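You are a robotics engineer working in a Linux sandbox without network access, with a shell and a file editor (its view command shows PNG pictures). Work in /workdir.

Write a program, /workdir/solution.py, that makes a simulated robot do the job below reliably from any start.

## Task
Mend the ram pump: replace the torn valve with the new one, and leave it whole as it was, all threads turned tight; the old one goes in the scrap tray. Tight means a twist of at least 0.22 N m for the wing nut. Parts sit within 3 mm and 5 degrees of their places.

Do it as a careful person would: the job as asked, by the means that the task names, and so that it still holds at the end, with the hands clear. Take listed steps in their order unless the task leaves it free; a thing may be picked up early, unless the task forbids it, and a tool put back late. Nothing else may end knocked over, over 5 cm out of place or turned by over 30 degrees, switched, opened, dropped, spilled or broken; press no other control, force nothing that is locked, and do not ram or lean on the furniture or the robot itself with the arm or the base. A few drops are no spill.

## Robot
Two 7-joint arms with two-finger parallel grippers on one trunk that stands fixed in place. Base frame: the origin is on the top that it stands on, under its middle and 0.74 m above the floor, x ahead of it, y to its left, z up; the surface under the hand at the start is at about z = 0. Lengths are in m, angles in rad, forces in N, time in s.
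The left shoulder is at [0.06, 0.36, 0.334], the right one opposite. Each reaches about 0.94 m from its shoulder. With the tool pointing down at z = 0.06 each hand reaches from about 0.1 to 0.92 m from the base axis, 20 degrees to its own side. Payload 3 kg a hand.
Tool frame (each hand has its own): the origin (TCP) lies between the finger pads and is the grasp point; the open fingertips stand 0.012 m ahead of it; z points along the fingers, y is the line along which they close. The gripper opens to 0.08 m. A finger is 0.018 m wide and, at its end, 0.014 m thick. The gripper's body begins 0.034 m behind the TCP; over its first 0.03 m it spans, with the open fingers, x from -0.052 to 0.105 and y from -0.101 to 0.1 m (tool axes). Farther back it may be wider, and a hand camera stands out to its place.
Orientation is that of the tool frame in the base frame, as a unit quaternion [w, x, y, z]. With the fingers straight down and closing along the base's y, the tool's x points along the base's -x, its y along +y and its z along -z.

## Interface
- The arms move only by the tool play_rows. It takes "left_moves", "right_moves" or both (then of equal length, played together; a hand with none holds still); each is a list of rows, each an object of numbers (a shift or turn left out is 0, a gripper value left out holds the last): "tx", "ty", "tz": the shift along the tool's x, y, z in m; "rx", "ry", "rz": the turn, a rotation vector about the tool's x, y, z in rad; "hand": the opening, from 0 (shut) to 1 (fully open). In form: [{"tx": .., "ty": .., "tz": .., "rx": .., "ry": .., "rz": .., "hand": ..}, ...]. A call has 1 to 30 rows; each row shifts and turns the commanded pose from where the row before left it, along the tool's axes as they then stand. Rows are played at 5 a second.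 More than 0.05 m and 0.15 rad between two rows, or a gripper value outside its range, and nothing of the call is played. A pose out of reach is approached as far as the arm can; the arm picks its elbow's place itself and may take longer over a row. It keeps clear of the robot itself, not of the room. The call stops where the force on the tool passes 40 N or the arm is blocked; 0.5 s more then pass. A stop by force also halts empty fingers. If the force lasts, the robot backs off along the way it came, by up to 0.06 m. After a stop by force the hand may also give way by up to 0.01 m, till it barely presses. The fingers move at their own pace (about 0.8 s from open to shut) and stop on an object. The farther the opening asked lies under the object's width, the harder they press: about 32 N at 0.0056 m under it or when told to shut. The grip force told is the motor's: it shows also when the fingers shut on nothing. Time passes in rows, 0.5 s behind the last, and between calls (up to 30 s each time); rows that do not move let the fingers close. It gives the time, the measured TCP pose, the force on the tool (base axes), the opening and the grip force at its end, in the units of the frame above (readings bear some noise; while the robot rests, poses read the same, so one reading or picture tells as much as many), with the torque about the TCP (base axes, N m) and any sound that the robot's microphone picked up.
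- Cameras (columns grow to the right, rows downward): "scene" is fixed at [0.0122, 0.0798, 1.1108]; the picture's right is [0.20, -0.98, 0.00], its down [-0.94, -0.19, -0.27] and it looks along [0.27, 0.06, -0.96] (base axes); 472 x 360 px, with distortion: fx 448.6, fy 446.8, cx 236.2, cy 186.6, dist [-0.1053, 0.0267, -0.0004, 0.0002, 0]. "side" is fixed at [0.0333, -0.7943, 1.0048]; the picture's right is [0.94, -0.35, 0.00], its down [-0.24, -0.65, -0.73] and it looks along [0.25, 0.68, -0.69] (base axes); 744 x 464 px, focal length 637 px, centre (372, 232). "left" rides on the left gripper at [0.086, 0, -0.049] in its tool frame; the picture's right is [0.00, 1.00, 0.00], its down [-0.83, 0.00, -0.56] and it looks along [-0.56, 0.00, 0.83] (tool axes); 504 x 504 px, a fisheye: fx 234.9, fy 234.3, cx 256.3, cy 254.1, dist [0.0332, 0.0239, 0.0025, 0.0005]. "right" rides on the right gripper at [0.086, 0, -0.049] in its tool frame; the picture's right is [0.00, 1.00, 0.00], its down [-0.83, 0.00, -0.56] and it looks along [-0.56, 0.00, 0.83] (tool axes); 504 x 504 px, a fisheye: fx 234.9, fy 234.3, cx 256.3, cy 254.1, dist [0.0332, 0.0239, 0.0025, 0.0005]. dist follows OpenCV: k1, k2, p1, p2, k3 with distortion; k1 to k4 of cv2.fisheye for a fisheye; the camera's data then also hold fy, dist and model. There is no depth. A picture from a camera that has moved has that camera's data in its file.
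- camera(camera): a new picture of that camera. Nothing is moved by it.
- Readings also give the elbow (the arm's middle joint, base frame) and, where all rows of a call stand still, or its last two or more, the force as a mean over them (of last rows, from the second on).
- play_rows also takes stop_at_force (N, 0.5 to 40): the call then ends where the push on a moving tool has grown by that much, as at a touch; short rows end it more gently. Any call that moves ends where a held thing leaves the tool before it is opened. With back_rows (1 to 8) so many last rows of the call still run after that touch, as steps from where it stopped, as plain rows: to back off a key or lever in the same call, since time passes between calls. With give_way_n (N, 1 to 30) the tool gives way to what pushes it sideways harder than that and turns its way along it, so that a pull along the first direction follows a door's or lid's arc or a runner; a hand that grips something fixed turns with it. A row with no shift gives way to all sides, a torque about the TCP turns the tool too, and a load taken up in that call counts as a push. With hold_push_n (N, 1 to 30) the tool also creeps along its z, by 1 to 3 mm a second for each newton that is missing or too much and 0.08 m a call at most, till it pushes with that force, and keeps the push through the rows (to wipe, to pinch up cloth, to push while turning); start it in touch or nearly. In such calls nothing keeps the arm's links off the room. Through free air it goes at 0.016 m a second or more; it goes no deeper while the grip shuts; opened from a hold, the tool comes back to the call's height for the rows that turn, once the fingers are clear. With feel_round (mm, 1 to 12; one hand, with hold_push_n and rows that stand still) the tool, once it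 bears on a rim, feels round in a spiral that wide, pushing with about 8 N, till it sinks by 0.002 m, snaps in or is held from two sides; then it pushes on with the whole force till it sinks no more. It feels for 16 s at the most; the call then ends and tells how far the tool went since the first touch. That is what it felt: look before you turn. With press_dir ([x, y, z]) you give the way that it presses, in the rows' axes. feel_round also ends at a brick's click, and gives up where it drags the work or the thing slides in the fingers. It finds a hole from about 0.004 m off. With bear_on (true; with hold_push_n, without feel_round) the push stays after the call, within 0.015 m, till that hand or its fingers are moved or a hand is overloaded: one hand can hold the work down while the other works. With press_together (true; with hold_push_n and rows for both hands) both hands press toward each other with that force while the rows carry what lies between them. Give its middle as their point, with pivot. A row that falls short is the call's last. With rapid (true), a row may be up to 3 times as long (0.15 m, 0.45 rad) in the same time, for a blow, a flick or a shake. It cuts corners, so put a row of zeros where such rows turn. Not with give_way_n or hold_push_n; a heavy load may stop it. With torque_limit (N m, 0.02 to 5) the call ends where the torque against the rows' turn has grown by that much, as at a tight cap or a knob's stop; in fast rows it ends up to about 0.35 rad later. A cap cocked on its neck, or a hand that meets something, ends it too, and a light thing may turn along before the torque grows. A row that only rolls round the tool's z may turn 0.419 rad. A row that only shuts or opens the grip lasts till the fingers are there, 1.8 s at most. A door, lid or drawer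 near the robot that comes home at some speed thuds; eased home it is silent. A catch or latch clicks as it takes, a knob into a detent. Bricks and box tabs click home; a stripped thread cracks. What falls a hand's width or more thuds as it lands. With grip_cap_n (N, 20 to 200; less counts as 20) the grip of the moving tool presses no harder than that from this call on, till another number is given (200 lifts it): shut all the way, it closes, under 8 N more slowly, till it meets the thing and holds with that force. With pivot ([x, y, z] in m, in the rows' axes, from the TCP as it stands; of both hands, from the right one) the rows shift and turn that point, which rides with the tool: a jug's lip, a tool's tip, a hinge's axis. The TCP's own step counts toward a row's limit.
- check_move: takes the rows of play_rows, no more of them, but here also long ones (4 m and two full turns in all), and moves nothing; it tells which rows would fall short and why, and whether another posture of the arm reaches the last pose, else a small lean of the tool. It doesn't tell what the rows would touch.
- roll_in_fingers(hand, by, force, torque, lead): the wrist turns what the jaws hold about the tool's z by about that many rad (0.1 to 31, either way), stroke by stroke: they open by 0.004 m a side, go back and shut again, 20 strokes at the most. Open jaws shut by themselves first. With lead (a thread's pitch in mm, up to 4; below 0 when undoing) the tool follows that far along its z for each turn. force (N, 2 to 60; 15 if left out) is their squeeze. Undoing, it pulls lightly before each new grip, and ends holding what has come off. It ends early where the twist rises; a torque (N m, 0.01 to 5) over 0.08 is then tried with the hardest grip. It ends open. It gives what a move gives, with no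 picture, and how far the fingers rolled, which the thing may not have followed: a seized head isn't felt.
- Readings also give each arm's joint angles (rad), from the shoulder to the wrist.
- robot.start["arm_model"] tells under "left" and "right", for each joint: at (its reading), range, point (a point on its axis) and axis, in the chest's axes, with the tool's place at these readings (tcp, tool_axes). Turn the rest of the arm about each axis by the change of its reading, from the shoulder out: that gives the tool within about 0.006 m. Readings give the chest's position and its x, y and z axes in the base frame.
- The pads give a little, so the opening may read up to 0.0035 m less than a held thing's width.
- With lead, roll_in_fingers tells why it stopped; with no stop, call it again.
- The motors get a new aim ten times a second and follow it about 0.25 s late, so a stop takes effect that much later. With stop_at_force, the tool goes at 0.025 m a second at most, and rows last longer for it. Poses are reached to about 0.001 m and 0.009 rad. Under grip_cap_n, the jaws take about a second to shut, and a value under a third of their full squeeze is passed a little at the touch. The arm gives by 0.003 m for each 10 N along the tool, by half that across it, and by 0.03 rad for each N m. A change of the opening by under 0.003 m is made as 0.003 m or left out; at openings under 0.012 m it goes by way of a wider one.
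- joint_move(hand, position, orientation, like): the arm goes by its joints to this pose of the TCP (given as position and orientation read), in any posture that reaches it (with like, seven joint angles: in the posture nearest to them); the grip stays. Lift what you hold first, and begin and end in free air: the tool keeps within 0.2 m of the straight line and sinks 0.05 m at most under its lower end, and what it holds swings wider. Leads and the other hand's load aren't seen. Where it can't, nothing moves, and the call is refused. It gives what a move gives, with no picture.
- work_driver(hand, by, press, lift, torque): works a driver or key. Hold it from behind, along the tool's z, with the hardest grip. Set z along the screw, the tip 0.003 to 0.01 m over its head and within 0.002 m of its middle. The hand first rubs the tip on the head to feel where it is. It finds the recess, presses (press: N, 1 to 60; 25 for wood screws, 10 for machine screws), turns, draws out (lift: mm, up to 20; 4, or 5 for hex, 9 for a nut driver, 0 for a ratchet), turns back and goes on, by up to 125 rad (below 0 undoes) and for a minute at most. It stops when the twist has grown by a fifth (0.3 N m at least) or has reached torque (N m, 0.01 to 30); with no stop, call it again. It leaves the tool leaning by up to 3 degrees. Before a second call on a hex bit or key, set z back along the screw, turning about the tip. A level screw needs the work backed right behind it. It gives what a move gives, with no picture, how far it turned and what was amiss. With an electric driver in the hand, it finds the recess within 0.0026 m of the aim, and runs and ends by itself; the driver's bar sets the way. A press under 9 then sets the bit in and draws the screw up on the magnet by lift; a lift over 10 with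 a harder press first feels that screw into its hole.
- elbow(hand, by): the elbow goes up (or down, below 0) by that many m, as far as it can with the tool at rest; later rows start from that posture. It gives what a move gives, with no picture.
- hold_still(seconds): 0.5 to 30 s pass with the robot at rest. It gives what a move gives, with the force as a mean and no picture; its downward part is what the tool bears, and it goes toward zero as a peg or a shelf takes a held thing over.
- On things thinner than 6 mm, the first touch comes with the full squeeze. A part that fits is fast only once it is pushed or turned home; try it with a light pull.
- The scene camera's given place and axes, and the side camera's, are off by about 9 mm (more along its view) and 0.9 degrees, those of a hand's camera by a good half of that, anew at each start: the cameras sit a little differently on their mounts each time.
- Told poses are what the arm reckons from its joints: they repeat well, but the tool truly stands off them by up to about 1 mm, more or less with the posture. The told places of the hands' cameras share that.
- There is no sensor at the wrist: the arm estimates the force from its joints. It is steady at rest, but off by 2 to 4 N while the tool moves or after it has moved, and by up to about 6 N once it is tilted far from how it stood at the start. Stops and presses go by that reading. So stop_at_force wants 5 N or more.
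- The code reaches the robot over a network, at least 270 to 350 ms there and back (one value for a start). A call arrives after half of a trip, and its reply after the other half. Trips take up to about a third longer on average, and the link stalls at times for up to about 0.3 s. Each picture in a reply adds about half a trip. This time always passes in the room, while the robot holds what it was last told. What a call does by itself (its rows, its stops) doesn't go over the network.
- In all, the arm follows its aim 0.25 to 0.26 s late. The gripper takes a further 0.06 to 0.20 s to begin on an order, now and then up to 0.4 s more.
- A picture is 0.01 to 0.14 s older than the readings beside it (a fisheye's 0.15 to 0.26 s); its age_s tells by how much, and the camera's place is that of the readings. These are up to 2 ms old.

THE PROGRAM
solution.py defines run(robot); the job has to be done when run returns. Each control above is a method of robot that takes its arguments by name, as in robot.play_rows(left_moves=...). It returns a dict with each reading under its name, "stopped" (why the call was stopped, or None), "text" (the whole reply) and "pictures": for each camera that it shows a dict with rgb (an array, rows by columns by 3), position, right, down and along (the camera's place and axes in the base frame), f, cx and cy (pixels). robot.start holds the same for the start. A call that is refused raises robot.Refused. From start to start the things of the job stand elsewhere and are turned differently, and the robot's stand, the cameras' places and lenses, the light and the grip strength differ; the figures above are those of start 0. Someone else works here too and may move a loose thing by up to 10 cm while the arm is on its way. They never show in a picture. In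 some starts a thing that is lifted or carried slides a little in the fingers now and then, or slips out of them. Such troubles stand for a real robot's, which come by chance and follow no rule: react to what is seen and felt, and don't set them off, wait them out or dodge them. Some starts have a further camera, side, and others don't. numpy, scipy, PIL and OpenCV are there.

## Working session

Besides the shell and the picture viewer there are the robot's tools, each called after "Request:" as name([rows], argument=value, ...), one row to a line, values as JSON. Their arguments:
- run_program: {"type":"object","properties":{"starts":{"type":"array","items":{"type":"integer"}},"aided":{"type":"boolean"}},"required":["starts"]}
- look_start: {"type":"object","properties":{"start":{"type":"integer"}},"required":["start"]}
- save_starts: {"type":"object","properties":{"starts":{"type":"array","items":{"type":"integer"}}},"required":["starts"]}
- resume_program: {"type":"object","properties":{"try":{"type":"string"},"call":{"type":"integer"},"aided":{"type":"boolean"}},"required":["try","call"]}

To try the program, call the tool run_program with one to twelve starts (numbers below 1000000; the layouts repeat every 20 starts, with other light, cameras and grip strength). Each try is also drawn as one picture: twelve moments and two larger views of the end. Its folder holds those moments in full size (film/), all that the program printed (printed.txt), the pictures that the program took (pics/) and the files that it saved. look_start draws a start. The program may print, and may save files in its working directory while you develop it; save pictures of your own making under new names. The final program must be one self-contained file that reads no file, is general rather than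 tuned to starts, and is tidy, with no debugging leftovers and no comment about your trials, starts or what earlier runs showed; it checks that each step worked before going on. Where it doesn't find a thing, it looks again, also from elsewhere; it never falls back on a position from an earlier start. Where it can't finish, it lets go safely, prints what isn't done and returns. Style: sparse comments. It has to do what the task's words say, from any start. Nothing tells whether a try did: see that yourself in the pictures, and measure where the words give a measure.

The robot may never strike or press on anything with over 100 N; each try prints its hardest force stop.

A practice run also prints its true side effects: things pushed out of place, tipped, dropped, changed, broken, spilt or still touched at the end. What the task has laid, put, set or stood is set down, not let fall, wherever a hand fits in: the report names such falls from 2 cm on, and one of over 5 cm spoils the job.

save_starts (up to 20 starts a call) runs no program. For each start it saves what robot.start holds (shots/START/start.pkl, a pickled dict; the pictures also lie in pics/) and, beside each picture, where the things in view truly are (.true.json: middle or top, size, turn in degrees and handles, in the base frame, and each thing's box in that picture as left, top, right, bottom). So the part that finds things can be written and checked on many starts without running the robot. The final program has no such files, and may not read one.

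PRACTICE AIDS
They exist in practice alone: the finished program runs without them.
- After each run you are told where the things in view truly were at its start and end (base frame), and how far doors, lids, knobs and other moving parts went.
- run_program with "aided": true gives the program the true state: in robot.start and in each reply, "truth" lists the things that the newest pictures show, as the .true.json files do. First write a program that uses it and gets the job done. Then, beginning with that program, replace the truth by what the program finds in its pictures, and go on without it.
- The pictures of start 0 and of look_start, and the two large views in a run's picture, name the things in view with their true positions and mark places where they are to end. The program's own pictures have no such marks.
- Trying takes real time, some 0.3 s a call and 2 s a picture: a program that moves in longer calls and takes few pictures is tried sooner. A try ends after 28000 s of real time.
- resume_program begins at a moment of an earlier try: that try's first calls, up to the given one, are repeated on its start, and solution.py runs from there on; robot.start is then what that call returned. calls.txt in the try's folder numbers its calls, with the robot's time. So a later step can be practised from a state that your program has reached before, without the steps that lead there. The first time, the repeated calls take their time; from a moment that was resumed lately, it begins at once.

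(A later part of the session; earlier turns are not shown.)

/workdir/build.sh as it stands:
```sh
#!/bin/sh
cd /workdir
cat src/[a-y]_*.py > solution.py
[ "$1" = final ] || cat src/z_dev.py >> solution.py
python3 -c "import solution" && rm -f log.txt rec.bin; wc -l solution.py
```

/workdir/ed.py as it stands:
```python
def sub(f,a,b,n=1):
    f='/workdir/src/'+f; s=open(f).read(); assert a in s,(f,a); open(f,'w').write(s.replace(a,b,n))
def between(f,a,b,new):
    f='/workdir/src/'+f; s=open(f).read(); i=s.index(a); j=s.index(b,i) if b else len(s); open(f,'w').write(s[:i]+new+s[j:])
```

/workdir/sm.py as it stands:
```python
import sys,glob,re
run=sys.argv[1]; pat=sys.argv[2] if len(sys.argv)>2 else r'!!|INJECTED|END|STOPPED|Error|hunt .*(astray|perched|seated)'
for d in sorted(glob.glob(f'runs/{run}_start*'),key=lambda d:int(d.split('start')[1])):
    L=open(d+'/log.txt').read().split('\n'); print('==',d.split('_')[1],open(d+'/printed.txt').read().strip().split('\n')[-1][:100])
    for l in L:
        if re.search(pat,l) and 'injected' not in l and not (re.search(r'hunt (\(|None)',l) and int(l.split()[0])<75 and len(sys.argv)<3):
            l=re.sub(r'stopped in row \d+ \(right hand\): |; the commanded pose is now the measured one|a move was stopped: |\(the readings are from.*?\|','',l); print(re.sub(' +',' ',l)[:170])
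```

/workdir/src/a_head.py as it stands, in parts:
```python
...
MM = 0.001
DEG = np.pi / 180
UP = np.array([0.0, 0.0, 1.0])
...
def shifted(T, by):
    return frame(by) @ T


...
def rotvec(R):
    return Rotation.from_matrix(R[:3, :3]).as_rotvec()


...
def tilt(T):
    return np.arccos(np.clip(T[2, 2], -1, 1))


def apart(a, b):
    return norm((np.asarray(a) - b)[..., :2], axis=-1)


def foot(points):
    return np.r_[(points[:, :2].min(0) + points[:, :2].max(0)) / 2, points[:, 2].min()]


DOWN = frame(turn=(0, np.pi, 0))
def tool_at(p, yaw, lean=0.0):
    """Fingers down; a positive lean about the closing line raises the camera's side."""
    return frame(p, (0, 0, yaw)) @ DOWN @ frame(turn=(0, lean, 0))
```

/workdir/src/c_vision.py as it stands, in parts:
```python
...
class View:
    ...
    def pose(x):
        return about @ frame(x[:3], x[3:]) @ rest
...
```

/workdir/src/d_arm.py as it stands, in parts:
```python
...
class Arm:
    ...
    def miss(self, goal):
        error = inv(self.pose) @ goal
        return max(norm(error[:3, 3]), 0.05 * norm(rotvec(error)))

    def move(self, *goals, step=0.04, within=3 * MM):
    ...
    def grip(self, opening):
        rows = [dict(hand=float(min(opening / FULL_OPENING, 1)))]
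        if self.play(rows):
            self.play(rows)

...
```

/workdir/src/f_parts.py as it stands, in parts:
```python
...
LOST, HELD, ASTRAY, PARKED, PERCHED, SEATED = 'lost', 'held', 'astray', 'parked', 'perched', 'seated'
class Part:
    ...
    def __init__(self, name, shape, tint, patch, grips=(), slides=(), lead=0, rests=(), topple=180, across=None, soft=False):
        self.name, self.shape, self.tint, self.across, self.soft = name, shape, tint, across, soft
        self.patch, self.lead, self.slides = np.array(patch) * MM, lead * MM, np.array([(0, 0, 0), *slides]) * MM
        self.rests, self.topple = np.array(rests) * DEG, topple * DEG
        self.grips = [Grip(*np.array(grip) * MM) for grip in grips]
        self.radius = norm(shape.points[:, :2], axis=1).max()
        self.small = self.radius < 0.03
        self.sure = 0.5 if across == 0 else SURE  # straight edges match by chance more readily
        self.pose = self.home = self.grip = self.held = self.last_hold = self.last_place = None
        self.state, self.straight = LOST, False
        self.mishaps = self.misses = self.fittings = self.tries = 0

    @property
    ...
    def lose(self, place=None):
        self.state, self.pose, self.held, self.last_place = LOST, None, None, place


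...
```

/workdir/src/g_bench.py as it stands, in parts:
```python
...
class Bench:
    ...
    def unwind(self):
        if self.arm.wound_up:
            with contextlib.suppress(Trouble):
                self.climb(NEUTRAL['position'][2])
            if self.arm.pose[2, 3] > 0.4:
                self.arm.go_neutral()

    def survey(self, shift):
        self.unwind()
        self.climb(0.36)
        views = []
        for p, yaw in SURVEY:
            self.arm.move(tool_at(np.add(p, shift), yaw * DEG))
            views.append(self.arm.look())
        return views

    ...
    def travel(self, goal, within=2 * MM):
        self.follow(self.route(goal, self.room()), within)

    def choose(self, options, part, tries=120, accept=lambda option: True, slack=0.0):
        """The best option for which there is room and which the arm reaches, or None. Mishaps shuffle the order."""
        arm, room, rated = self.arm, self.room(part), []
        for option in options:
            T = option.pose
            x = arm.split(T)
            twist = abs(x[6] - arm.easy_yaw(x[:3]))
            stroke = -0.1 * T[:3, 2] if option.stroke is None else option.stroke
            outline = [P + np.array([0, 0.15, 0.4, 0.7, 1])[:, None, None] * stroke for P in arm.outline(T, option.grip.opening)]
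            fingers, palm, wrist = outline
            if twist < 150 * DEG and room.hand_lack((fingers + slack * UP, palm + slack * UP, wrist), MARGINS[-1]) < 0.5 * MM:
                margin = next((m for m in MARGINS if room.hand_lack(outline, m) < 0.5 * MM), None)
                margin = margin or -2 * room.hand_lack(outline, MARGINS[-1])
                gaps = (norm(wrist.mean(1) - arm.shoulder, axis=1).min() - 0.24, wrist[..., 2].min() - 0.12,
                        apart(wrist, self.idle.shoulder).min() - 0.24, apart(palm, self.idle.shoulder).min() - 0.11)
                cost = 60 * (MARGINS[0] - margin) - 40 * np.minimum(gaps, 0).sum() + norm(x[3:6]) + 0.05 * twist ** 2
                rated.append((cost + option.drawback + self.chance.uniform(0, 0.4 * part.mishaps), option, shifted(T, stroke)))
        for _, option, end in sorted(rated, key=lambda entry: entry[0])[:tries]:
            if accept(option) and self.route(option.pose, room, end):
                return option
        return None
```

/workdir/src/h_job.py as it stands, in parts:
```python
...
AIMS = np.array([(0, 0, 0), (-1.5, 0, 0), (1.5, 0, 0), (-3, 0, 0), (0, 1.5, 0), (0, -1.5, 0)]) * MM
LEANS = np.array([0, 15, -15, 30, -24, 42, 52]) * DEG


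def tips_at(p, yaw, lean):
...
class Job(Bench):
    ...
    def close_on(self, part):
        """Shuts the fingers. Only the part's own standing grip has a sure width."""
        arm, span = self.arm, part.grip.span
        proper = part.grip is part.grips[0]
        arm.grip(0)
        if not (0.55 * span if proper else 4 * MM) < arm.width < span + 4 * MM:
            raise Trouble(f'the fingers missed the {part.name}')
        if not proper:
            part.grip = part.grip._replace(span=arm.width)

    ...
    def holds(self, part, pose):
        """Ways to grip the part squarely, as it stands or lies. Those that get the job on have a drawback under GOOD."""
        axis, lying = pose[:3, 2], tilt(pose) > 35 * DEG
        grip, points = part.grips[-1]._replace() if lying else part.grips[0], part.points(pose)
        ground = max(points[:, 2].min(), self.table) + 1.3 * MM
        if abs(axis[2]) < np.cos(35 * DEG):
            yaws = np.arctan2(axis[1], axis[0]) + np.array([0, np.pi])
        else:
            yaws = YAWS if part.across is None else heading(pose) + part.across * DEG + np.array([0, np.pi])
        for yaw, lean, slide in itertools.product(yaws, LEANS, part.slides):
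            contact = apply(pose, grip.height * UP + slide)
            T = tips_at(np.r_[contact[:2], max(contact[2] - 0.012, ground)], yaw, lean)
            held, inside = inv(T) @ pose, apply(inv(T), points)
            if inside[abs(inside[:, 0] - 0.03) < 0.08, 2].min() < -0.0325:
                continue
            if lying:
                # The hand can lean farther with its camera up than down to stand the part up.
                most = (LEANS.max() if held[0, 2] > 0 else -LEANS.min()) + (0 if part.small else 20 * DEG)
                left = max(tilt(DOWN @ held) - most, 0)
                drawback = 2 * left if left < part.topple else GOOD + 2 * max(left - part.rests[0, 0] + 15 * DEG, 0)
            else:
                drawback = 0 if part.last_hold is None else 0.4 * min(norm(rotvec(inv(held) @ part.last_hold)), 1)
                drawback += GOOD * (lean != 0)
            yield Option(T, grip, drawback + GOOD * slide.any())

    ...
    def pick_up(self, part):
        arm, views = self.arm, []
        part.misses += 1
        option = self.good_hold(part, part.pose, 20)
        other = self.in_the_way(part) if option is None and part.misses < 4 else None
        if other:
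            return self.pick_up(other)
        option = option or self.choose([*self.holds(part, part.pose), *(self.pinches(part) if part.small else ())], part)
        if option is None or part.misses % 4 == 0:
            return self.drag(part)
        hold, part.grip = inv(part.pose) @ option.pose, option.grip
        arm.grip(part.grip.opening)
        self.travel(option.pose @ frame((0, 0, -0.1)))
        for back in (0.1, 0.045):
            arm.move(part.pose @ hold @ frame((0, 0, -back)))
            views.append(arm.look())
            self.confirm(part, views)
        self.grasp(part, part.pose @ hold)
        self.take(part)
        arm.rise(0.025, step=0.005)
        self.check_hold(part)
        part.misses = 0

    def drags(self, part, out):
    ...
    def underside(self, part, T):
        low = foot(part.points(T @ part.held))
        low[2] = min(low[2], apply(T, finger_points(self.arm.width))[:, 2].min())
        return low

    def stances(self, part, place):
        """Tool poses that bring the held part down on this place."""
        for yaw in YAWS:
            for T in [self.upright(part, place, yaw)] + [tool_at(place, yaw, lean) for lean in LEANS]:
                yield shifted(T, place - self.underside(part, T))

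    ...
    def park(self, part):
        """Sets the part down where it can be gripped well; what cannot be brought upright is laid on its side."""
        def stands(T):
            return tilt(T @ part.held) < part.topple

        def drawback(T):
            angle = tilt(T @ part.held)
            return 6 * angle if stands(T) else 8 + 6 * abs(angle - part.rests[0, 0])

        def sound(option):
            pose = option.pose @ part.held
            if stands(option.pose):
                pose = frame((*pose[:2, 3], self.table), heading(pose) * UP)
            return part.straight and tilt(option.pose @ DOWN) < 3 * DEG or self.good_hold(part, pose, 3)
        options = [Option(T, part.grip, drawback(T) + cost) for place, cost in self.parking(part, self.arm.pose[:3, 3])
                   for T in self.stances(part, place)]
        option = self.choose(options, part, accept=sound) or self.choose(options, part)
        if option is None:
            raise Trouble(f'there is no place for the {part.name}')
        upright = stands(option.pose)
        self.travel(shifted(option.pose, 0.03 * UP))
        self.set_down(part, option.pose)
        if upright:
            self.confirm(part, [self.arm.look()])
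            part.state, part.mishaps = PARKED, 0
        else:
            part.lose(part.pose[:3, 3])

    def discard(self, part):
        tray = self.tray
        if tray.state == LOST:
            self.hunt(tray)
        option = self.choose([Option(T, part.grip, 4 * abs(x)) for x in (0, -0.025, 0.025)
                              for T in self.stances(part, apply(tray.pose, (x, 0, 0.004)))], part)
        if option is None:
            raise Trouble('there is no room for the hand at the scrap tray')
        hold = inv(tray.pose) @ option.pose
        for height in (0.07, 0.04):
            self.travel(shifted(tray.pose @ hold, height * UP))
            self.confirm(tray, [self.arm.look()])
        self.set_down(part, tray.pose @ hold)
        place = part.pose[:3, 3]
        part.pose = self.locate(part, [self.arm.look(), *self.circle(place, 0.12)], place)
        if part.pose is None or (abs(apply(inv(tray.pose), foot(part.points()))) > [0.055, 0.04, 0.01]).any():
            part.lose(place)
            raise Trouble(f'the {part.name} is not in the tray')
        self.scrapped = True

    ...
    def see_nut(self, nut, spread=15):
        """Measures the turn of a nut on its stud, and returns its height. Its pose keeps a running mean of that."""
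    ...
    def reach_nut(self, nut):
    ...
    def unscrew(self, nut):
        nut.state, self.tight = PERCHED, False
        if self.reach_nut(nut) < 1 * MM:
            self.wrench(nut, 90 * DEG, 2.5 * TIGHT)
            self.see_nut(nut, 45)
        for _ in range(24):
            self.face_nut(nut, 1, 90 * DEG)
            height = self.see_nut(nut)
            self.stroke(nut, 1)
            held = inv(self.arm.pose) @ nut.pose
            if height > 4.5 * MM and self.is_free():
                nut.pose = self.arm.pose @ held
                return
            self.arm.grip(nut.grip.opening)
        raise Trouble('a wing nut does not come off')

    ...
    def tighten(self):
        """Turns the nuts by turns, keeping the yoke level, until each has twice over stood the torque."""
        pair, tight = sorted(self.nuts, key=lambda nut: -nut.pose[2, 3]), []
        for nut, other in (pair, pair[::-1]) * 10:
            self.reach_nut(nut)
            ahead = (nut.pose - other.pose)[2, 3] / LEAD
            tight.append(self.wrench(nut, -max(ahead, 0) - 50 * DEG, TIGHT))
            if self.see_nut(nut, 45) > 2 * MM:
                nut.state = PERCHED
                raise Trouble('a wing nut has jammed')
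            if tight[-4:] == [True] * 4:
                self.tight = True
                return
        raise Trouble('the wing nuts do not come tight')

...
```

```bash
cd /workdir && grep -l "crack" runs/*/log.txt | head -3; cat > e1.py <<'E'
from ed import *
sub('a_head.py',"def foot(points):","""def gap(A, B):
    \"\"\"How far two poses are apart, a radian counting as 5 cm.\"\"\"
    return max(norm((A - B)[:3, 3]), 0.05 * norm(rotvec(inv(A) @ B)))


def foot(points):""")
sub('d_arm.py',"""        error = inv(self.pose) @ goal
        return max(norm(error[:3, 3]), 0.05 * norm(rotvec(error)))
""","""        return gap(self.pose, goal)
""")
sub('f_parts.py',"""        self.state, self.straight = LOST, False
        self.mishaps = self.misses = self.fittings = self.tries = 0
""","""        self.state, self.straight, self.tried = LOST, False, []
        self.mishaps = self.misses = self.fittings = self.tries = 0
""")
sub('g_bench.py',"""                rated.append((cost + option.drawback + self.chance""","""                cost += option.drawback + sum(gap(T, tried) < 0.015 for tried in part.tried)
                rated.append((cost + self.chance""")
sub('g_bench.py',"gaps = (norm","spare = (norm")
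sub('g_bench.py',"""                        apart(wrist, self.idle""","""                         apart(wrist, self.idle""")
sub('g_bench.py',"np.minimum(gaps, 0)","np.minimum(spare, 0)")
sub('h_job.py',"""        hold, part.grip = inv(part.pose) @ option.pose, option.grip
""","""        hold, part.grip = inv(part.pose) @ option.pose, option.grip
        part.tried.append(option.pose)
""")
sub('h_job.py',"""        part.misses = 0
""","""        part.misses, part.tried = 0, []
""")
sub('h_job.py',"""        arm.grip(0)
        self.travel(shifted(option.pose, 0.035 * UP))
""","""        part.tried.append(option.pose)
        arm.grip(0)
        self.travel(shifted(option.pose, 0.035 * UP))
""")
sub('h_job.py',"""            self.reach_nut(nut)
            ahead""","""            self.unwind()
            self.reach_nut(nut)
            ahead""")
sub('h_job.py',"if self.see_nut(nut, 45) > 2 * MM:","if self.see_nut(nut, 45) > 2.7 * MM:")
E
python3 e1.py && ./build.sh && awk '($1>=684 && $1<=1000)' runs/048_start223/log.txt | grep -v "close_on\| J \[" | cut -c1-210 | sed -n '3,4p;16,60p'
```

```text
1709 solution.py
 689  990    . {'hold_push_n': 7, 'press_dir': [np.float64(-0.4980703286895145), np.float64(-0.006624020780613832), np.float64(0.867111336581305)]} z73.0 F [0.2, 1.4, -0.2] Mz -0.1 w 0.0057 stopped in row 12 (r
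 691  993  > hunt air dome
 763 1095  hunt (142.1 -70.9 33.2 y-108 t93.4) astray TRUE-est [-0.6  0.2  0.5] tilt 94/93
 763 1095  > pick_up air dome
 764 1095   choose [165.8  14.7  29.8 -14.5   4.    0.  254.5] open 80 db 0.2
 770 1104   confirm air dome q0.60 TRUE-est [-0.2  0.3  0.5] tilt 94/93
 773 1107   confirm air dome q0.62 TRUE-est [-0.3  0.4  0.5] tilt 94/93
 774 1111   . {'stop_at_force': 8} z29.3 F [-0.3, 0.7, 0.0] Mz 0.01 w 0.0796 
 781 1119   check_hold held(-86.8 -0.5 19.5 lean 78.1 0.2) q0.51 alt 0.52 held(-87.1 -0.1 19.7 lean 78.0 0.0) CROOKED w56.8 TRUE-est [-0.2  0.2  0.6] tilt 93/93
 781 1119  > park air dome
 782 1119   choose [ 524.7 -207.7   32.4   15.    -0.     0.    89.8] open 80 db 0.2
 783 1119   choose [ 524.5 -207.7   31.6   15.    -0.     0.    90. ] open 80 db 8.8
 790 1135   check_hold held(-86.8 -0.2 19.3 lean 78.1 0.2) q0.53 alt 0.53 held(-87.0 -0.6 19.6 lean 77.9 0.4) CROOKED w56.8 TRUE-est [-0.1  0.4  0.4] tilt 94/93
 791 1138   . {'stop_at_force': 6} z36.1 F [-0.6, -0.9, -6.4] Mz 0.0 w 0.0568 
 792 1141   . {'stop_at_force': 6} z29.5 F [-0.1, 0.1, -5.4] Mz 0.0 w 0.0568 stopped in row 9 TOUCH
 794 1144  park None
 794 1144  > hunt air dome
 810 1163   locate False q0.22 at (526.1 -212.5 30.0 y20 t89.5) TRUE-est [ -0.8 -30.5  -0.6] tilt 94/90
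 842 1201   locate True q0.62 at (526.1 -119.1 33.4 y78 t93.9) TRUE-est [-0.6 -0.1  0.9] tilt 94/94
 842 1201  hunt (526.1 -119.1 33.4 y78 t93.9) astray TRUE-est [-0.6 -0.1  0.9] tilt 94/94
 842 1201  > pick_up air dome
 843 1201   choose [ 525.4 -207.9   29.2   15.    -0.1    0.    89.5] open 80 db 0.2
 849 1213   confirm air dome q0.60 TRUE-est [-0.5 -1.2  0.9] tilt 94/94
 852 1216   confirm air dome q0.60 TRUE-est [-0.4 -1.2  0.9] tilt 94/94
 853 1221   . {'stop_at_force': 8} z29.1 F [-0.6, -0.4, -1.2] Mz 0.0 w 0.0798 
 861 1230   check_hold held(-86.9 -0.3 19.2 lean 78.4 0.3) q0.47 alt 0.51 held(-85.9 -0.3 15.4 lean 79.5 0.3) CROOKED w56.8 TRUE-est [-0.2 -0.3  0.8] tilt 94/93
 861 1230  > park air dome
 862 1230   choose [ 405.6 -209.8   31.9   14.5   -4.     0.    74.7] open 80 db 0.2
 863 1230   choose [ 405.9 -210.    31.3   14.5   -3.9    0.    75. ] open 80 db 8.4
 865 1234   . {} z69.0 F [-0.8, 0.3, -0.7] Mz -0.03 w 0.0 stopped in row 1 (right hand): the held thing left the tool
 865 1234   !! TROUBLE in park : a move was stopped: stopped in row 1 (right hand): the held thing left the tool; the commanded pose is now the measured one | q0.51 tool (527.0 -206.8 68.9 y-90 t164.8) w 0.0 [ 
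 865 1234  > recover 
 867 1238  > hunt air dome
 883 1257   locate True q0.61 at (520.5 -110.4 34.0 y124 t94.2) TRUE-est [0.3 0.2 0.6] tilt 94/94
 883 1257  hunt (520.5 -110.4 34.0 y124 t94.2) astray TRUE-est [0.3 0.2 0.6] tilt 94/94
 883 1257  > pick_up air dome
 884 1257   choose [ 525.1 -199.    30.1   24.     1.3   -0.    93. ] open 80 db 0.0
 890 1270   confirm air dome q0.61 TRUE-est [ 0.5 -1.4  0.6] tilt 94/94
 893 1272   confirm air dome q0.61 TRUE-est [ 0.5 -1.9  0.6] tilt 94/94
 894 1277   . {'stop_at_force': 8} z30.2 F [-1.1, -0.3, -1.6] Mz 0.05 w 0.08 
 902 1286   check_hold held(-81.2 -0.1 35.0 lean 68.1 -0.1) q0.40 alt 0.50 held(-79.8 -0.3 32.2 lean 68.8 0.1) CROOKED w56.9 TRUE-est [-0.6 -2.1  1.5] tilt 94/92
 902 1286  > park air dome
 903 1286   choose [ 420.  -180.    92.1    0.    -0.     0.    45. ] open 80 db 0.4
 904 1286   choose [ 422.2 -180.4   88.    17.6   65.8   -0.   -15. ] open 80 db 0.4
 910 1298   check_hold held(-79.8 -0.2 29.2 lean 70.3 0.1) q0.51 alt 0.66 held(-79.8 0.3 29.5 lean 70.3 -0.0) CROOKED w56.9 TRUE-est [-0.6  0.7 -1.5] tilt 2/2
 911 1301   . {'stop_at_force': 6} z90.3 F [0.8, 0.4, -5.9] Mz 0.4 w 0.0568 
 912 1303   . {'stop_at_force': 6} z87.6 F [0.5, 0.8, -5.6] Mz 0.29 w 0.0568 stopped in row 6 TOUCH
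```

```bash
cd /workdir && cat > e1.py <<'E'
from ed import *
sub('h_job.py',"""LEANS = np.array([0, 15, -15, 30, -24, 42, 52]) * DEG
""","""LEANS = np.array([0, 15, -15, 30, -24, 42, 52]) * DEG
STEEP = np.array([-40, 66]) * DEG  # for a tall part, which keeps the hand off the bench
""")
sub('h_job.py',"""                most = (LEANS.max() if held[0, 2] > 0 else -LEANS.min()) + (0 if part.small else 20 * DEG)
                left = max(tilt(DOWN @ held) - most, 0)
""","""                most = (np.sign(held[0, 2]) * (LEANS if part.small else STEEP)).max()
                left = max(tilt(DOWN @ held) - most, 0)
""")
sub('h_job.py',"[tool_at(place, yaw, lean) for lean in LEANS]:","[tool_at(place, yaw, lean) for lean in (*LEANS, *STEEP)]:")
sub('h_job.py',"""        upright = stands(option.pose)
""","""        upright, place = stands(option.pose), self.underside(part, option.pose)
""")
sub('h_job.py',"""            part.lose(part.pose[:3, 3])

    def discard""","""            part.lose(place)

    def discard""")
E
python3 e1.py && ./build.sh; cat cfg.json
```

```text
1710 solution.py
{"troubles":20,"last":120}
```

Request:
run_program(starts=[219,224,225,226,227,228,229,230,231,232,233,234], aided=true)

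```text
start 219: the program ran to its end; ended at 1351 s after 965 calls; force stops 1, the hardest at 40 N; side effects: none; picture: runs/049_start219/film.png
truly, at the start (base frame, m): new valve middle [0.21, 0.111, 0.011], turned -129.0 degrees; air dome middle [0.32, 0.12, 0.132], turned -90.0 degrees; yoke bar middle [0.32, 0.12, 0.187], turned -90.0 degrees; wing nut middle [0.32, 0.175, 0.202], turned -90.0 degrees; wing nut middle [0.32, 0.065, 0.202], turned -90.0 degrees; ram scrap top [0.288, -0.176, 0.004], turned -61.0 degrees; leaflet middle [0.573, 0.349, 0.133], turned -80.0 degrees
truly, at the end (base frame, m): new valve middle [0.321, 0.12, 0.081], turned -107.0 degrees; air dome middle [0.32, 0.12, 0.132], turned -90.0 degrees; yoke bar middle [0.32, 0.12, 0.187], turned -90.0 degrees; wing nut middle [0.32, 0.175, 0.202], turned -91.0 degrees; wing nut middle [0.32, 0.065, 0.202], turned -131.0 degrees; torn valve middle [0.287, -0.179, 0.015], turned -69.0 degrees; ram scrap top [0.288, -0.176, 0.004], turned -61.0 degrees; tin oiler middle [0.45, -0.08, 0.088], turned -86.0 degrees; leaflet middle [0.573, 0.349, 0.133], turned -80.0 degrees; scrap tray middle [0.288, -0.176, 0.014], turned -61.0 degrees

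start 224: the program ran to its end; ended at 1477 s after 1034 calls; force stops 0; side effects: none; picture: runs/049_start224/film.png
truly, at the start (base frame, m): new valve middle [0.206, 0.055, 0.011], turned -102.0 degrees; air dome middle [0.32, 0.07, 0.132], turned -90.0 degrees; yoke bar middle [0.32, 0.07, 0.187], turned -90.0 degrees; wing nut middle [0.32, 0.125, 0.202], turned -90.0 degrees; wing nut middle [0.32, 0.015, 0.202], turned -90.0 degrees; ram scrap top [0.116, -0.146, 0.004], turned -34.0 degrees; leaflet middle [0.607, 0.356, 0.133], turned -96.0 degrees; tin oiler middle [0.45, -0.13, 0.088], turned -86.0 degrees
truly, at the end (base frame, m): new valve middle [0.32, 0.069, 0.081], turned -59.0 degrees; air dome middle [0.321, 0.071, 0.132], turned -91.0 degrees; yoke bar middle [0.32, 0.07, 0.187], turned -90.0 degrees; wing nut middle [0.32, 0.125, 0.202], turned -94.0 degrees; wing nut middle [0.32, 0.015, 0.202], turned -140.0 degrees; torn valve middle [0.113, -0.149, 0.015], turned -91.0 degrees; ram scrap top [0.116, -0.146, 0.004], turned -34.0 degrees; tin oiler middle [0.45, -0.13, 0.088], turned -86.0 degrees; scrap tray middle [0.116, -0.146, 0.014], turned -34.0 degrees; leaflet middle [0.607, 0.356, 0.133], turned -96.0 degrees

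start 225: the program ran to its end; ended at 1633 s after 1140 calls; force stops 0; side effects: none; picture: runs/049_start225/film.png
truly, at the start (base frame, m): new valve middle [0.215, -0.079, 0.011], turned -25.0 degrees; air dome middle [0.32, 0.02, 0.132], turned -90.0 degrees; yoke bar middle [0.32, 0.02, 0.187], turned -90.0 degrees; wing nut middle [0.32, 0.075, 0.202], turned -90.0 degrees; wing nut middle [0.32, -0.035, 0.202], turned -90.0 degrees; ram scrap top [0.249, -0.242, 0.004], turned -114.0 degrees; leaflet middle [0.623, 0.213, 0.133], turned -88.0 degrees; tin oiler middle [0.45, -0.18, 0.088], turned -86.0 degrees
truly, at the end (base frame, m): new valve middle [0.32, 0.02, 0.081], turned 10.0 degrees; air dome middle [0.32, 0.021, 0.132], turned -92.0 degrees; yoke bar middle [0.32, 0.02, 0.187], turned -90.0 degrees; wing nut middle [0.32, 0.075, 0.202], turned -113.0 degrees; wing nut middle [0.32, -0.035, 0.202], turned -128.0 degrees; torn valve middle [0.248, -0.246, 0.015], turned -68.0 degrees; ram scrap top [0.249, -0.242, 0.004], turned -114.0 degrees; tin oiler middle [0.45, -0.18, 0.088], turned -86.0 degrees; scrap tray middle [0.249, -0.242, 0.014], turned -114.0 degrees; leaflet middle [0.623, 0.213, 0.133], turned -88.0 degrees

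start 226: the program ran to its end; ended at 1520 s after 1123 calls; force stops 0; side effects: none; picture: runs/049_start226/film.png
truly, at the start (base frame, m): new valve middle [0.285, -0.195, 0.011], turned -20.0 degrees; air dome middle [0.37, 0.12, 0.132], turned -90.0 degrees; yoke bar middle [0.37, 0.12, 0.187], turned -90.0 degrees; wing nut middle [0.37, 0.175, 0.202], turned -90.0 degrees; wing nut middle [0.37, 0.065, 0.202], turned -90.0 degrees; ram scrap top [0.431, -0.223, 0.004], turned -118.0 degrees; leaflet middle [0.641, 0.446, 0.133], turned -100.0 degrees; tin oiler middle [0.5, -0.08, 0.088], turned -86.0 degrees
truly, at the end (base frame, m): new valve middle [0.369, 0.12, 0.081], turned -20.0 degrees; air dome middle [0.37, 0.12, 0.132], turned -91.0 degrees; yoke bar middle [0.37, 0.12, 0.187], turned -90.0 degrees; wing nut middle [0.37, 0.175, 0.202], turned -107.0 degrees; wing nut middle [0.37, 0.065, 0.202], turned -120.0 degrees; torn valve middle [0.431, -0.224, 0.015], turned -39.0 degrees; ram scrap top [0.431, -0.223, 0.004], turned -118.0 degrees; tin oiler middle [0.5, -0.08, 0.088], turned -86.0 degrees; scrap tray middle [0.431, -0.223, 0.014], turned -118.0 degrees

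start 227: the program ran to its end; ended at 1750 s after 1173 calls; force stops 0; side effects: none; picture: runs/049_start227/film.png
truly, at the start (base frame, m): new valve middle [0.2, -0.044, 0.011], turned 165.0 degrees; air dome middle [0.27, 0.22, 0.132], turned -90.0 degrees; yoke bar middle [0.27, 0.22, 0.187], turned -90.0 degrees; wing nut middle [0.27, 0.275, 0.202], turned -90.0 degrees; wing nut middle [0.27, 0.165, 0.202], turned -90.0 degrees; ram scrap top [0.354, -0.147, 0.004], turned -68.0 degrees; leaflet middle [0.49, 0.451, 0.133], turned -104.0 degrees; tin oiler middle [0.4, 0.02, 0.088], turned -86.0 degrees
truly, at the end (base frame, m): new valve middle [0.271, 0.22, 0.081], turned 116.0 degrees; air dome middle [0.27, 0.22, 0.132], turned -90.0 degrees; yoke bar middle [0.27, 0.221, 0.187], turned -90.0 degrees; wing nut middle [0.27, 0.275, 0.202], turned -116.0 degrees; wing nut middle [0.27, 0.165, 0.202], turned -102.0 degrees; torn valve middle [0.352, -0.146, 0.015], turned -61.0 degrees; ram scrap top [0.354, -0.147, 0.004], turned -68.0 degrees; tin oiler middle [0.4, 0.02, 0.088], turned -86.0 degrees; leaflet middle [0.49, 0.451, 0.133], turned -104.0 degrees

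start 228: the program ran to its end; ended at 1484 s after 1015 calls; force stops 0; side effects: none; picture: runs/049_start228/film.png
truly, at the start (base frame, m): new valve middle [0.241, 0.016, 0.011], turned -52.0 degrees; air dome middle [0.37, 0.12, 0.132], turned -90.0 degrees; yoke bar middle [0.37, 0.12, 0.187], turned -90.0 degrees; wing nut middle [0.37, 0.175, 0.202], turned -90.0 degrees; wing nut middle [0.37, 0.065, 0.202], turned -90.0 degrees; ram scrap top [0.127, -0.091, 0.004], turned -11.0 degrees; leaflet middle [0.621, 0.287, 0.133], turned -99.0 degrees; tin oiler middle [0.5, -0.08, 0.088], turned -86.0 degrees
truly, at the end (base frame, m): new valve middle [0.37, 0.119, 0.081], turned -46.0 degrees; air dome middle [0.37, 0.121, 0.132], turned -91.0 degrees; yoke bar middle [0.371, 0.12, 0.187], turned -90.0 degrees; wing nut middle [0.37, 0.175, 0.202], turned -112.0 degrees; wing nut middle [0.37, 0.065, 0.202], turned -128.0 degrees; torn valve middle [0.128, -0.093, 0.015], turned -23.0 degrees; ram scrap top [0.127, -0.091, 0.004], turned -11.0 degrees; tin oiler middle [0.5, -0.08, 0.088], turned -86.0 degrees; leaflet middle [0.621, 0.287, 0.133], turned -99.0 degrees; scrap tray middle [0.127, -0.091, 0.014], turned -11.0 degrees

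start 229: the program ran to its end; ended at 1410 s after 1003 calls; force stops 0; side effects: none; picture: runs/049_start229/film.png
truly, at the start (base frame, m): new valve middle [0.401, -0.044, 0.011], turned -125.0 degrees; air dome middle [0.27, 0.07, 0.132], turned -90.0 degrees; yoke bar middle [0.27, 0.07, 0.187], turned -90.0 degrees; wing nut middle [0.27, 0.125, 0.202], turned -90.0 degrees; wing nut middle [0.27, 0.015, 0.202], turned -90.0 degrees; ram scrap top [0.2, -0.259, 0.004], turned -121.0 degrees; leaflet middle [0.454, 0.436, 0.133], turned -93.0 degrees
truly, at the end (base frame, m): new valve middle [0.27, 0.071, 0.081], turned -97.0 degrees; air dome middle [0.27, 0.07, 0.132], turned -91.0 degrees; yoke bar middle [0.269, 0.07, 0.187], turned -90.0 degrees; wing nut middle [0.27, 0.125, 0.202], turned -90.0 degrees; wing nut middle [0.27, 0.015, 0.202], turned -138.0 degrees; torn valve middle [0.193, -0.258, 0.015], turned -157.0 degrees; ram scrap top [0.2, -0.259, 0.004], turned -121.0 degrees; tin oiler middle [0.4, -0.13, 0.088], turned -86.0 degrees; scrap tray middle [0.2, -0.259, 0.014], turned -121.0 degrees; leaflet middle [0.454, 0.436, 0.133], turned -93.0 degrees

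start 230: the program ran to its end; ended at 1569 s after 1082 calls; force stops 0; side effects: none; picture: runs/049_start230/film.png
truly, at the start (base frame, m): new valve middle [0.107, 0.118, 0.011], turned -169.0 degrees; air dome middle [0.27, 0.12, 0.132], turned -90.0 degrees; yoke bar middle [0.27, 0.12, 0.187], turned -90.0 degrees; wing nut middle [0.27, 0.175, 0.202], turned -90.0 degrees; wing nut middle [0.27, 0.065, 0.202], turned -90.0 degrees; ram scrap top [0.262, -0.15, 0.004], turned -61.0 degrees; leaflet middle [0.472, 0.393, 0.133], turned -78.0 degrees; tin oiler middle [0.4, -0.08, 0.088], turned -86.0 degrees
truly, at the end (base frame, m): new valve middle [0.27, 0.119, 0.081], turned 21.0 degrees; air dome middle [0.27, 0.121, 0.132], turned -89.0 degrees; yoke bar middle [0.27, 0.121, 0.187], turned -90.0 degrees; wing nut middle [0.27, 0.175, 0.202], turned -115.0 degrees; wing nut middle [0.27, 0.065, 0.202], turned -120.0 degrees; torn valve middle [0.264, -0.15, 0.015], turned -99.0 degrees; ram scrap top [0.262, -0.15, 0.004], turned -61.0 degrees; tin oiler middle [0.4, -0.08, 0.088], turned -86.0 degrees; scrap tray middle [0.262, -0.15, 0.014], turned -61.0 degrees; leaflet middle [0.472, 0.393, 0.133], turned -78.0 degrees

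start 231: the program ran to its end; ended at 1521 s after 1049 calls; force stops 0; side effects: none; picture: runs/049_start231/film.png
truly, at the start (base frame, m): new valve middle [0.474, 0.163, 0.011], turned 88.0 degrees; air dome middle [0.37, 0.17, 0.132], turned -90.0 degrees; yoke bar middle [0.37, 0.17, 0.187], turned -90.0 degrees; wing nut middle [0.37, 0.225, 0.202], turned -90.0 degrees; wing nut middle [0.37, 0.115, 0.202], turned -90.0 degrees; ram scrap top [0.118, 0.106, 0.004], turned 74.0 degrees; leaflet middle [0.596, 0.481, 0.133], turned -96.0 degrees; tin oiler middle [0.5, -0.03, 0.088], turned -86.0 degrees
truly, at the end (base frame, m): new valve middle [0.37, 0.17, 0.081], turned -46.0 degrees; air dome middle [0.37, 0.17, 0.132], turned -90.0 degrees; yoke bar middle [0.371, 0.17, 0.187], turned -90.0 degrees; wing nut middle [0.37, 0.225, 0.202], turned -105.0 degrees; wing nut middle [0.37, 0.115, 0.202], turned -133.0 degrees; torn valve middle [0.118, 0.105, 0.015], turned 36.0 degrees; ram scrap top [0.118, 0.106, 0.004], turned 74.0 degrees; tin oiler middle [0.5, -0.03, 0.088], turned -86.0 degrees; scrap tray middle [0.118, 0.106, 0.014], turned 74.0 degrees; leaflet middle [0.596, 0.481, 0.133], turned -96.0 degrees

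start 232: the program ran to its end; ended at 1516 s after 1041 calls; force stops 0; side effects: none; picture: runs/049_start232/film.png
truly, at the start (base frame, m): new valve middle [0.363, -0.119, 0.011], turned -154.0 degrees; air dome middle [0.32, 0.07, 0.132], turned -90.0 degrees; yoke bar middle [0.32, 0.07, 0.187], turned -90.0 degrees; wing nut middle [0.32, 0.125, 0.202], turned -90.0 degrees; wing nut middle [0.32, 0.015, 0.202], turned -90.0 degrees; ram scrap top [0.176, 0.053, 0.004], turned 3.0 degrees; leaflet middle [0.5, 0.339, 0.133], turned -86.0 degrees; tin oiler middle [0.45, -0.13, 0.088], turned -86.0 degrees
truly, at the end (base frame, m): new valve middle [0.32, 0.069, 0.081], turned -72.0 degrees; air dome middle [0.32, 0.071, 0.132], turned -91.0 degrees; yoke bar middle [0.32, 0.071, 0.187], turned -90.0 degrees; wing nut middle [0.32, 0.125, 0.202], turned -116.0 degrees; wing nut middle [0.32, 0.015, 0.202], turned -111.0 degrees; torn valve middle [0.178, 0.055, 0.015], turned -92.0 degrees; ram scrap top [0.176, 0.053, 0.004], turned 3.0 degrees; scrap tray middle [0.176, 0.053, 0.014], turned 3.0 degrees; tin oiler middle [0.45, -0.13, 0.088], turned -86.0 degrees; leaflet middle [0.5, 0.339, 0.133], turned -86.0 degrees

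start 233: the program ran to its end; ended at 1545 s after 1047 calls; force stops 0; side effects: none; picture: runs/049_start233/film.png
truly, at the start (base frame, m): new valve middle [0.132, -0.074, 0.011], turned 72.0 degrees; air dome middle [0.27, 0.12, 0.132], turned -90.0 degrees; yoke bar middle [0.27, 0.12, 0.187], turned -90.0 degrees; wing nut middle [0.27, 0.175, 0.202], turned -90.0 degrees; wing nut middle [0.27, 0.065, 0.202], turned -90.0 degrees; ram scrap top [0.307, -0.226, 0.004], turned -97.0 degrees; leaflet middle [0.482, 0.517, 0.133], turned -106.0 degrees; tin oiler middle [0.4, -0.08, 0.088], turned -86.0 degrees
truly, at the end (base frame, m): new valve middle [0.27, 0.12, 0.081], turned -79.0 degrees; air dome middle [0.27, 0.12, 0.132], turned -90.0 degrees; yoke bar middle [0.271, 0.12, 0.187], turned -90.0 degrees; wing nut middle [0.27, 0.175, 0.202], turned -98.0 degrees; wing nut middle [0.27, 0.065, 0.202], turned -116.0 degrees; torn valve middle [0.307, -0.228, 0.015], turned -108.0 degrees; ram scrap top [0.307, -0.226, 0.004], turned -97.0 degrees; tin oiler middle [0.4, -0.08, 0.088], turned -86.0 degrees; scrap tray middle [0.307, -0.226, 0.014], turned -97.0 degrees; leaflet middle [0.482, 0.517, 0.133], turned -106.0 degrees

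start 234: the program ran to its end; ended at 1503 s after 1041 calls; force stops 0; side effects: none; picture: runs/049_start234/film.png
truly, at the start (base frame, m): new valve middle [0.338, -0.036, 0.011], turned -54.0 degrees; air dome middle [0.32, 0.17, 0.132], turned -90.0 degrees; yoke bar middle [0.32, 0.17, 0.187], turned -90.0 degrees; wing nut middle [0.32, 0.225, 0.202], turned -90.0 degrees; wing nut middle [0.32, 0.115, 0.202], turned -90.0 degrees; ram scrap top [0.422, -0.184, 0.004], turned -63.0 degrees; leaflet middle [0.536, 0.391, 0.133], turned -101.0 degrees; tin oiler middle [0.45, -0.03, 0.088], turned -86.0 degrees
truly, at the end (base frame, m): new valve middle [0.32, 0.17, 0.081], turned 32.0 degrees; air dome middle [0.32, 0.169, 0.132], turned -87.0 degrees; yoke bar middle [0.32, 0.169, 0.187], turned -91.0 degrees; wing nut middle [0.32, 0.225, 0.202], turned 47.0 degrees; wing nut middle [0.32, 0.115, 0.203], turned -72.0 degrees; torn valve middle [0.423, -0.185, 0.015], turned -84.0 degrees; ram scrap top [0.422, -0.184, 0.004], turned -63.0 degrees; tin oiler middle [0.45, -0.03, 0.088], turned -86.0 degrees; leaflet middle [0.536, 0.391, 0.133], turned -101.0 degrees
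```

```bash
cd /workdir; python3 sm.py 049 '!! [TM]|STOPPED|Error|hunt .*(astray|perched|seated)|leant|passed|> drag' 2>&1 | grep -v "^ *[0-9][0-9] " | cut -c1-170 | head -60; grep -h -B4 -A2 "passed its limit" runs/049_start219/log.txt | cut -c1-200
```

```text
== start219 
 403 586 . {} z92.5 F [-0.6, -1.0, -0.5] Mz -0.06 w 0.08 the force on the tool passed its limit at 40 N (the readings are from after the stop)
== start224 
 385 569 !! TROUBLE in park : the held thing left the tool | q0.68 tool (319.5 71.6 216.5 y-125 t179.7) w 0.004 [ 45 3 57 236 -3 74 8]
 403 591 hunt (318.9 70.6 70.3 y-89 t0.1) seated TRUE-est [ 0.1 -0.5 -0.3] tilt 0/0
 753 1082 !! TROUBLE in lower_home : the held thing left the tool | q0.65 tool (155.8 7.1 123.9 y-98 t179.6) w 0.0053 [ 26 -9 109 278 23 40 -29]
 771 1104 hunt (152.7 -3.0 0.1 y169 t0.0) astray TRUE-est [ 0.3 -1. 0.4] tilt 0/0
== start225 
 206 303 !! TROUBLE in park : the held thing left the tool | q0.68 tool (391.2 -343.8 48.8 y-135 t179.6) w 0.0 [-18 16 15 289 -26 7 -55]
 224 326 hunt (391.5 -341.4 0.1 y136 t0.0) astray TRUE-est [0.5 0.4 0.4] tilt 0/0
 417 614 !! TROUBLE in park : the held thing left the tool | q0.70 tool (320.1 19.8 198.9 y-125 t179.6) w 0.0298 [ 86 -4 9 251 1 66 0]
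 435 637 hunt (319.7 18.8 70.2 y-87 t0.1) seated TRUE-est [ 0.2 0.2 -0.2] tilt 0/0
 549 802 !! TROUBLE in lower_home : the new valve did not go home | q0.63 tool (319.8 20.3 112.8 y-125 t179.6) w 0.0097 [ 97 16 0 253 -1 43 2]
 627 903 !! TROUBLE in pick_up : the held thing left the tool | q0.71 tool (630.5 -374.7 37.9 y-135 t179.9) w 0.0 [ 30 60 -30 210 37 48 -106]
 642 920 hunt (628.5 -372.9 0.1 y42 t0.0) astray TRUE-est [ 0.5 0.9 -0.1] tilt 0/0
== start226 
 467 675 !! MOVED new valve [ 285. -195. 11.] [ 224. -262. 11.]
 467 675 !! TROUBLE in confirm : the new valve is not where it should be | q0.37 tool (285.1 -194.6 65.1 y-105 t179.8) w 0.0363 [-113 -7 198 303 69 9 -114]
 520 742 hunt (223.3 -262.7 -0.1 y0 t0.0) astray TRUE-est [0.7 0.7 0.2] tilt 0/0
== start227 
 550 842 !! TROUBLE in confirm : the yoke is not where it should be | q0.33 tool (479.8 -315.0 59.4 y-135 t179.9) w 0.0499 [ 29 26 -15 263 16 24 -78]
 600 907 hunt (395.1 -291.3 0.1 y45 t0.0) astray TRUE-est [-0.1 0.3 -0.1] tilt 0/0
== start228 
== start229 
== start230 
== start231 
== start232 
== start233 
 473 705 !! TROUBLE in pick_up : the arm fell short of its way | q0.78 tool (131.6 -73.4 40.7 y-60 t179.6) w 0.036 [-125 -20 285 291 102 6 -151]
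 495 738 hunt (132.1 -74.3 -0.2 y-0 t0.0) astray TRUE-est [-0.1 0.3 0.3] tilt 0/0
== start234 
 350 511 !! TROUBLE in park : the held thing left the tool | q0.65 tool (199.9 -22.5 50.2 y-43 t179.9) w 0.0 [ 92 21 18 279 -26 13 -102]
 368 533 hunt (197.4 -1.5 -0.1 y57 t0.0) astray TRUE-est [0.6 0.5 0.6] tilt 0/0
 394  570   choose [179.7 -44.6  92.1   0.    0.2  -0.  120. ] open 80 db 0.8
 400  579   check_hold held(0.8 -0.2 92.4 lean -0.1 0.2) q0.66 alt 0.66 held(0.8 0.1 92.2 lean 0.5 0.2) ok w57.0 TRUE-est [ 0.5 -0.3 -0.4] tilt 0/0
 401  582   . {'stop_at_force': 6} z96.4 F [1.2, -0.9, -5.9] Mz -0.01 w 0.057 
 402  584   . {'stop_at_force': 6} z93.3 F [0.3, 0.0, -7.9] Mz 0.0 w 0.057 stopped in row 7 TOUCH
 403  586   . {} z92.5 F [-0.6, -1.0, -0.5] Mz -0.06 w 0.08 stopped in row 1 (right hand): the force on the tool passed its limit at 40 N (the readings are from after the stop)
 407  589   confirm air dome q0.70 TRUE-est [1.3 0.2 0.3] tilt 0/0
 407  589  park (179.7 -45.2 -0.3 y-24 t0.0)
```

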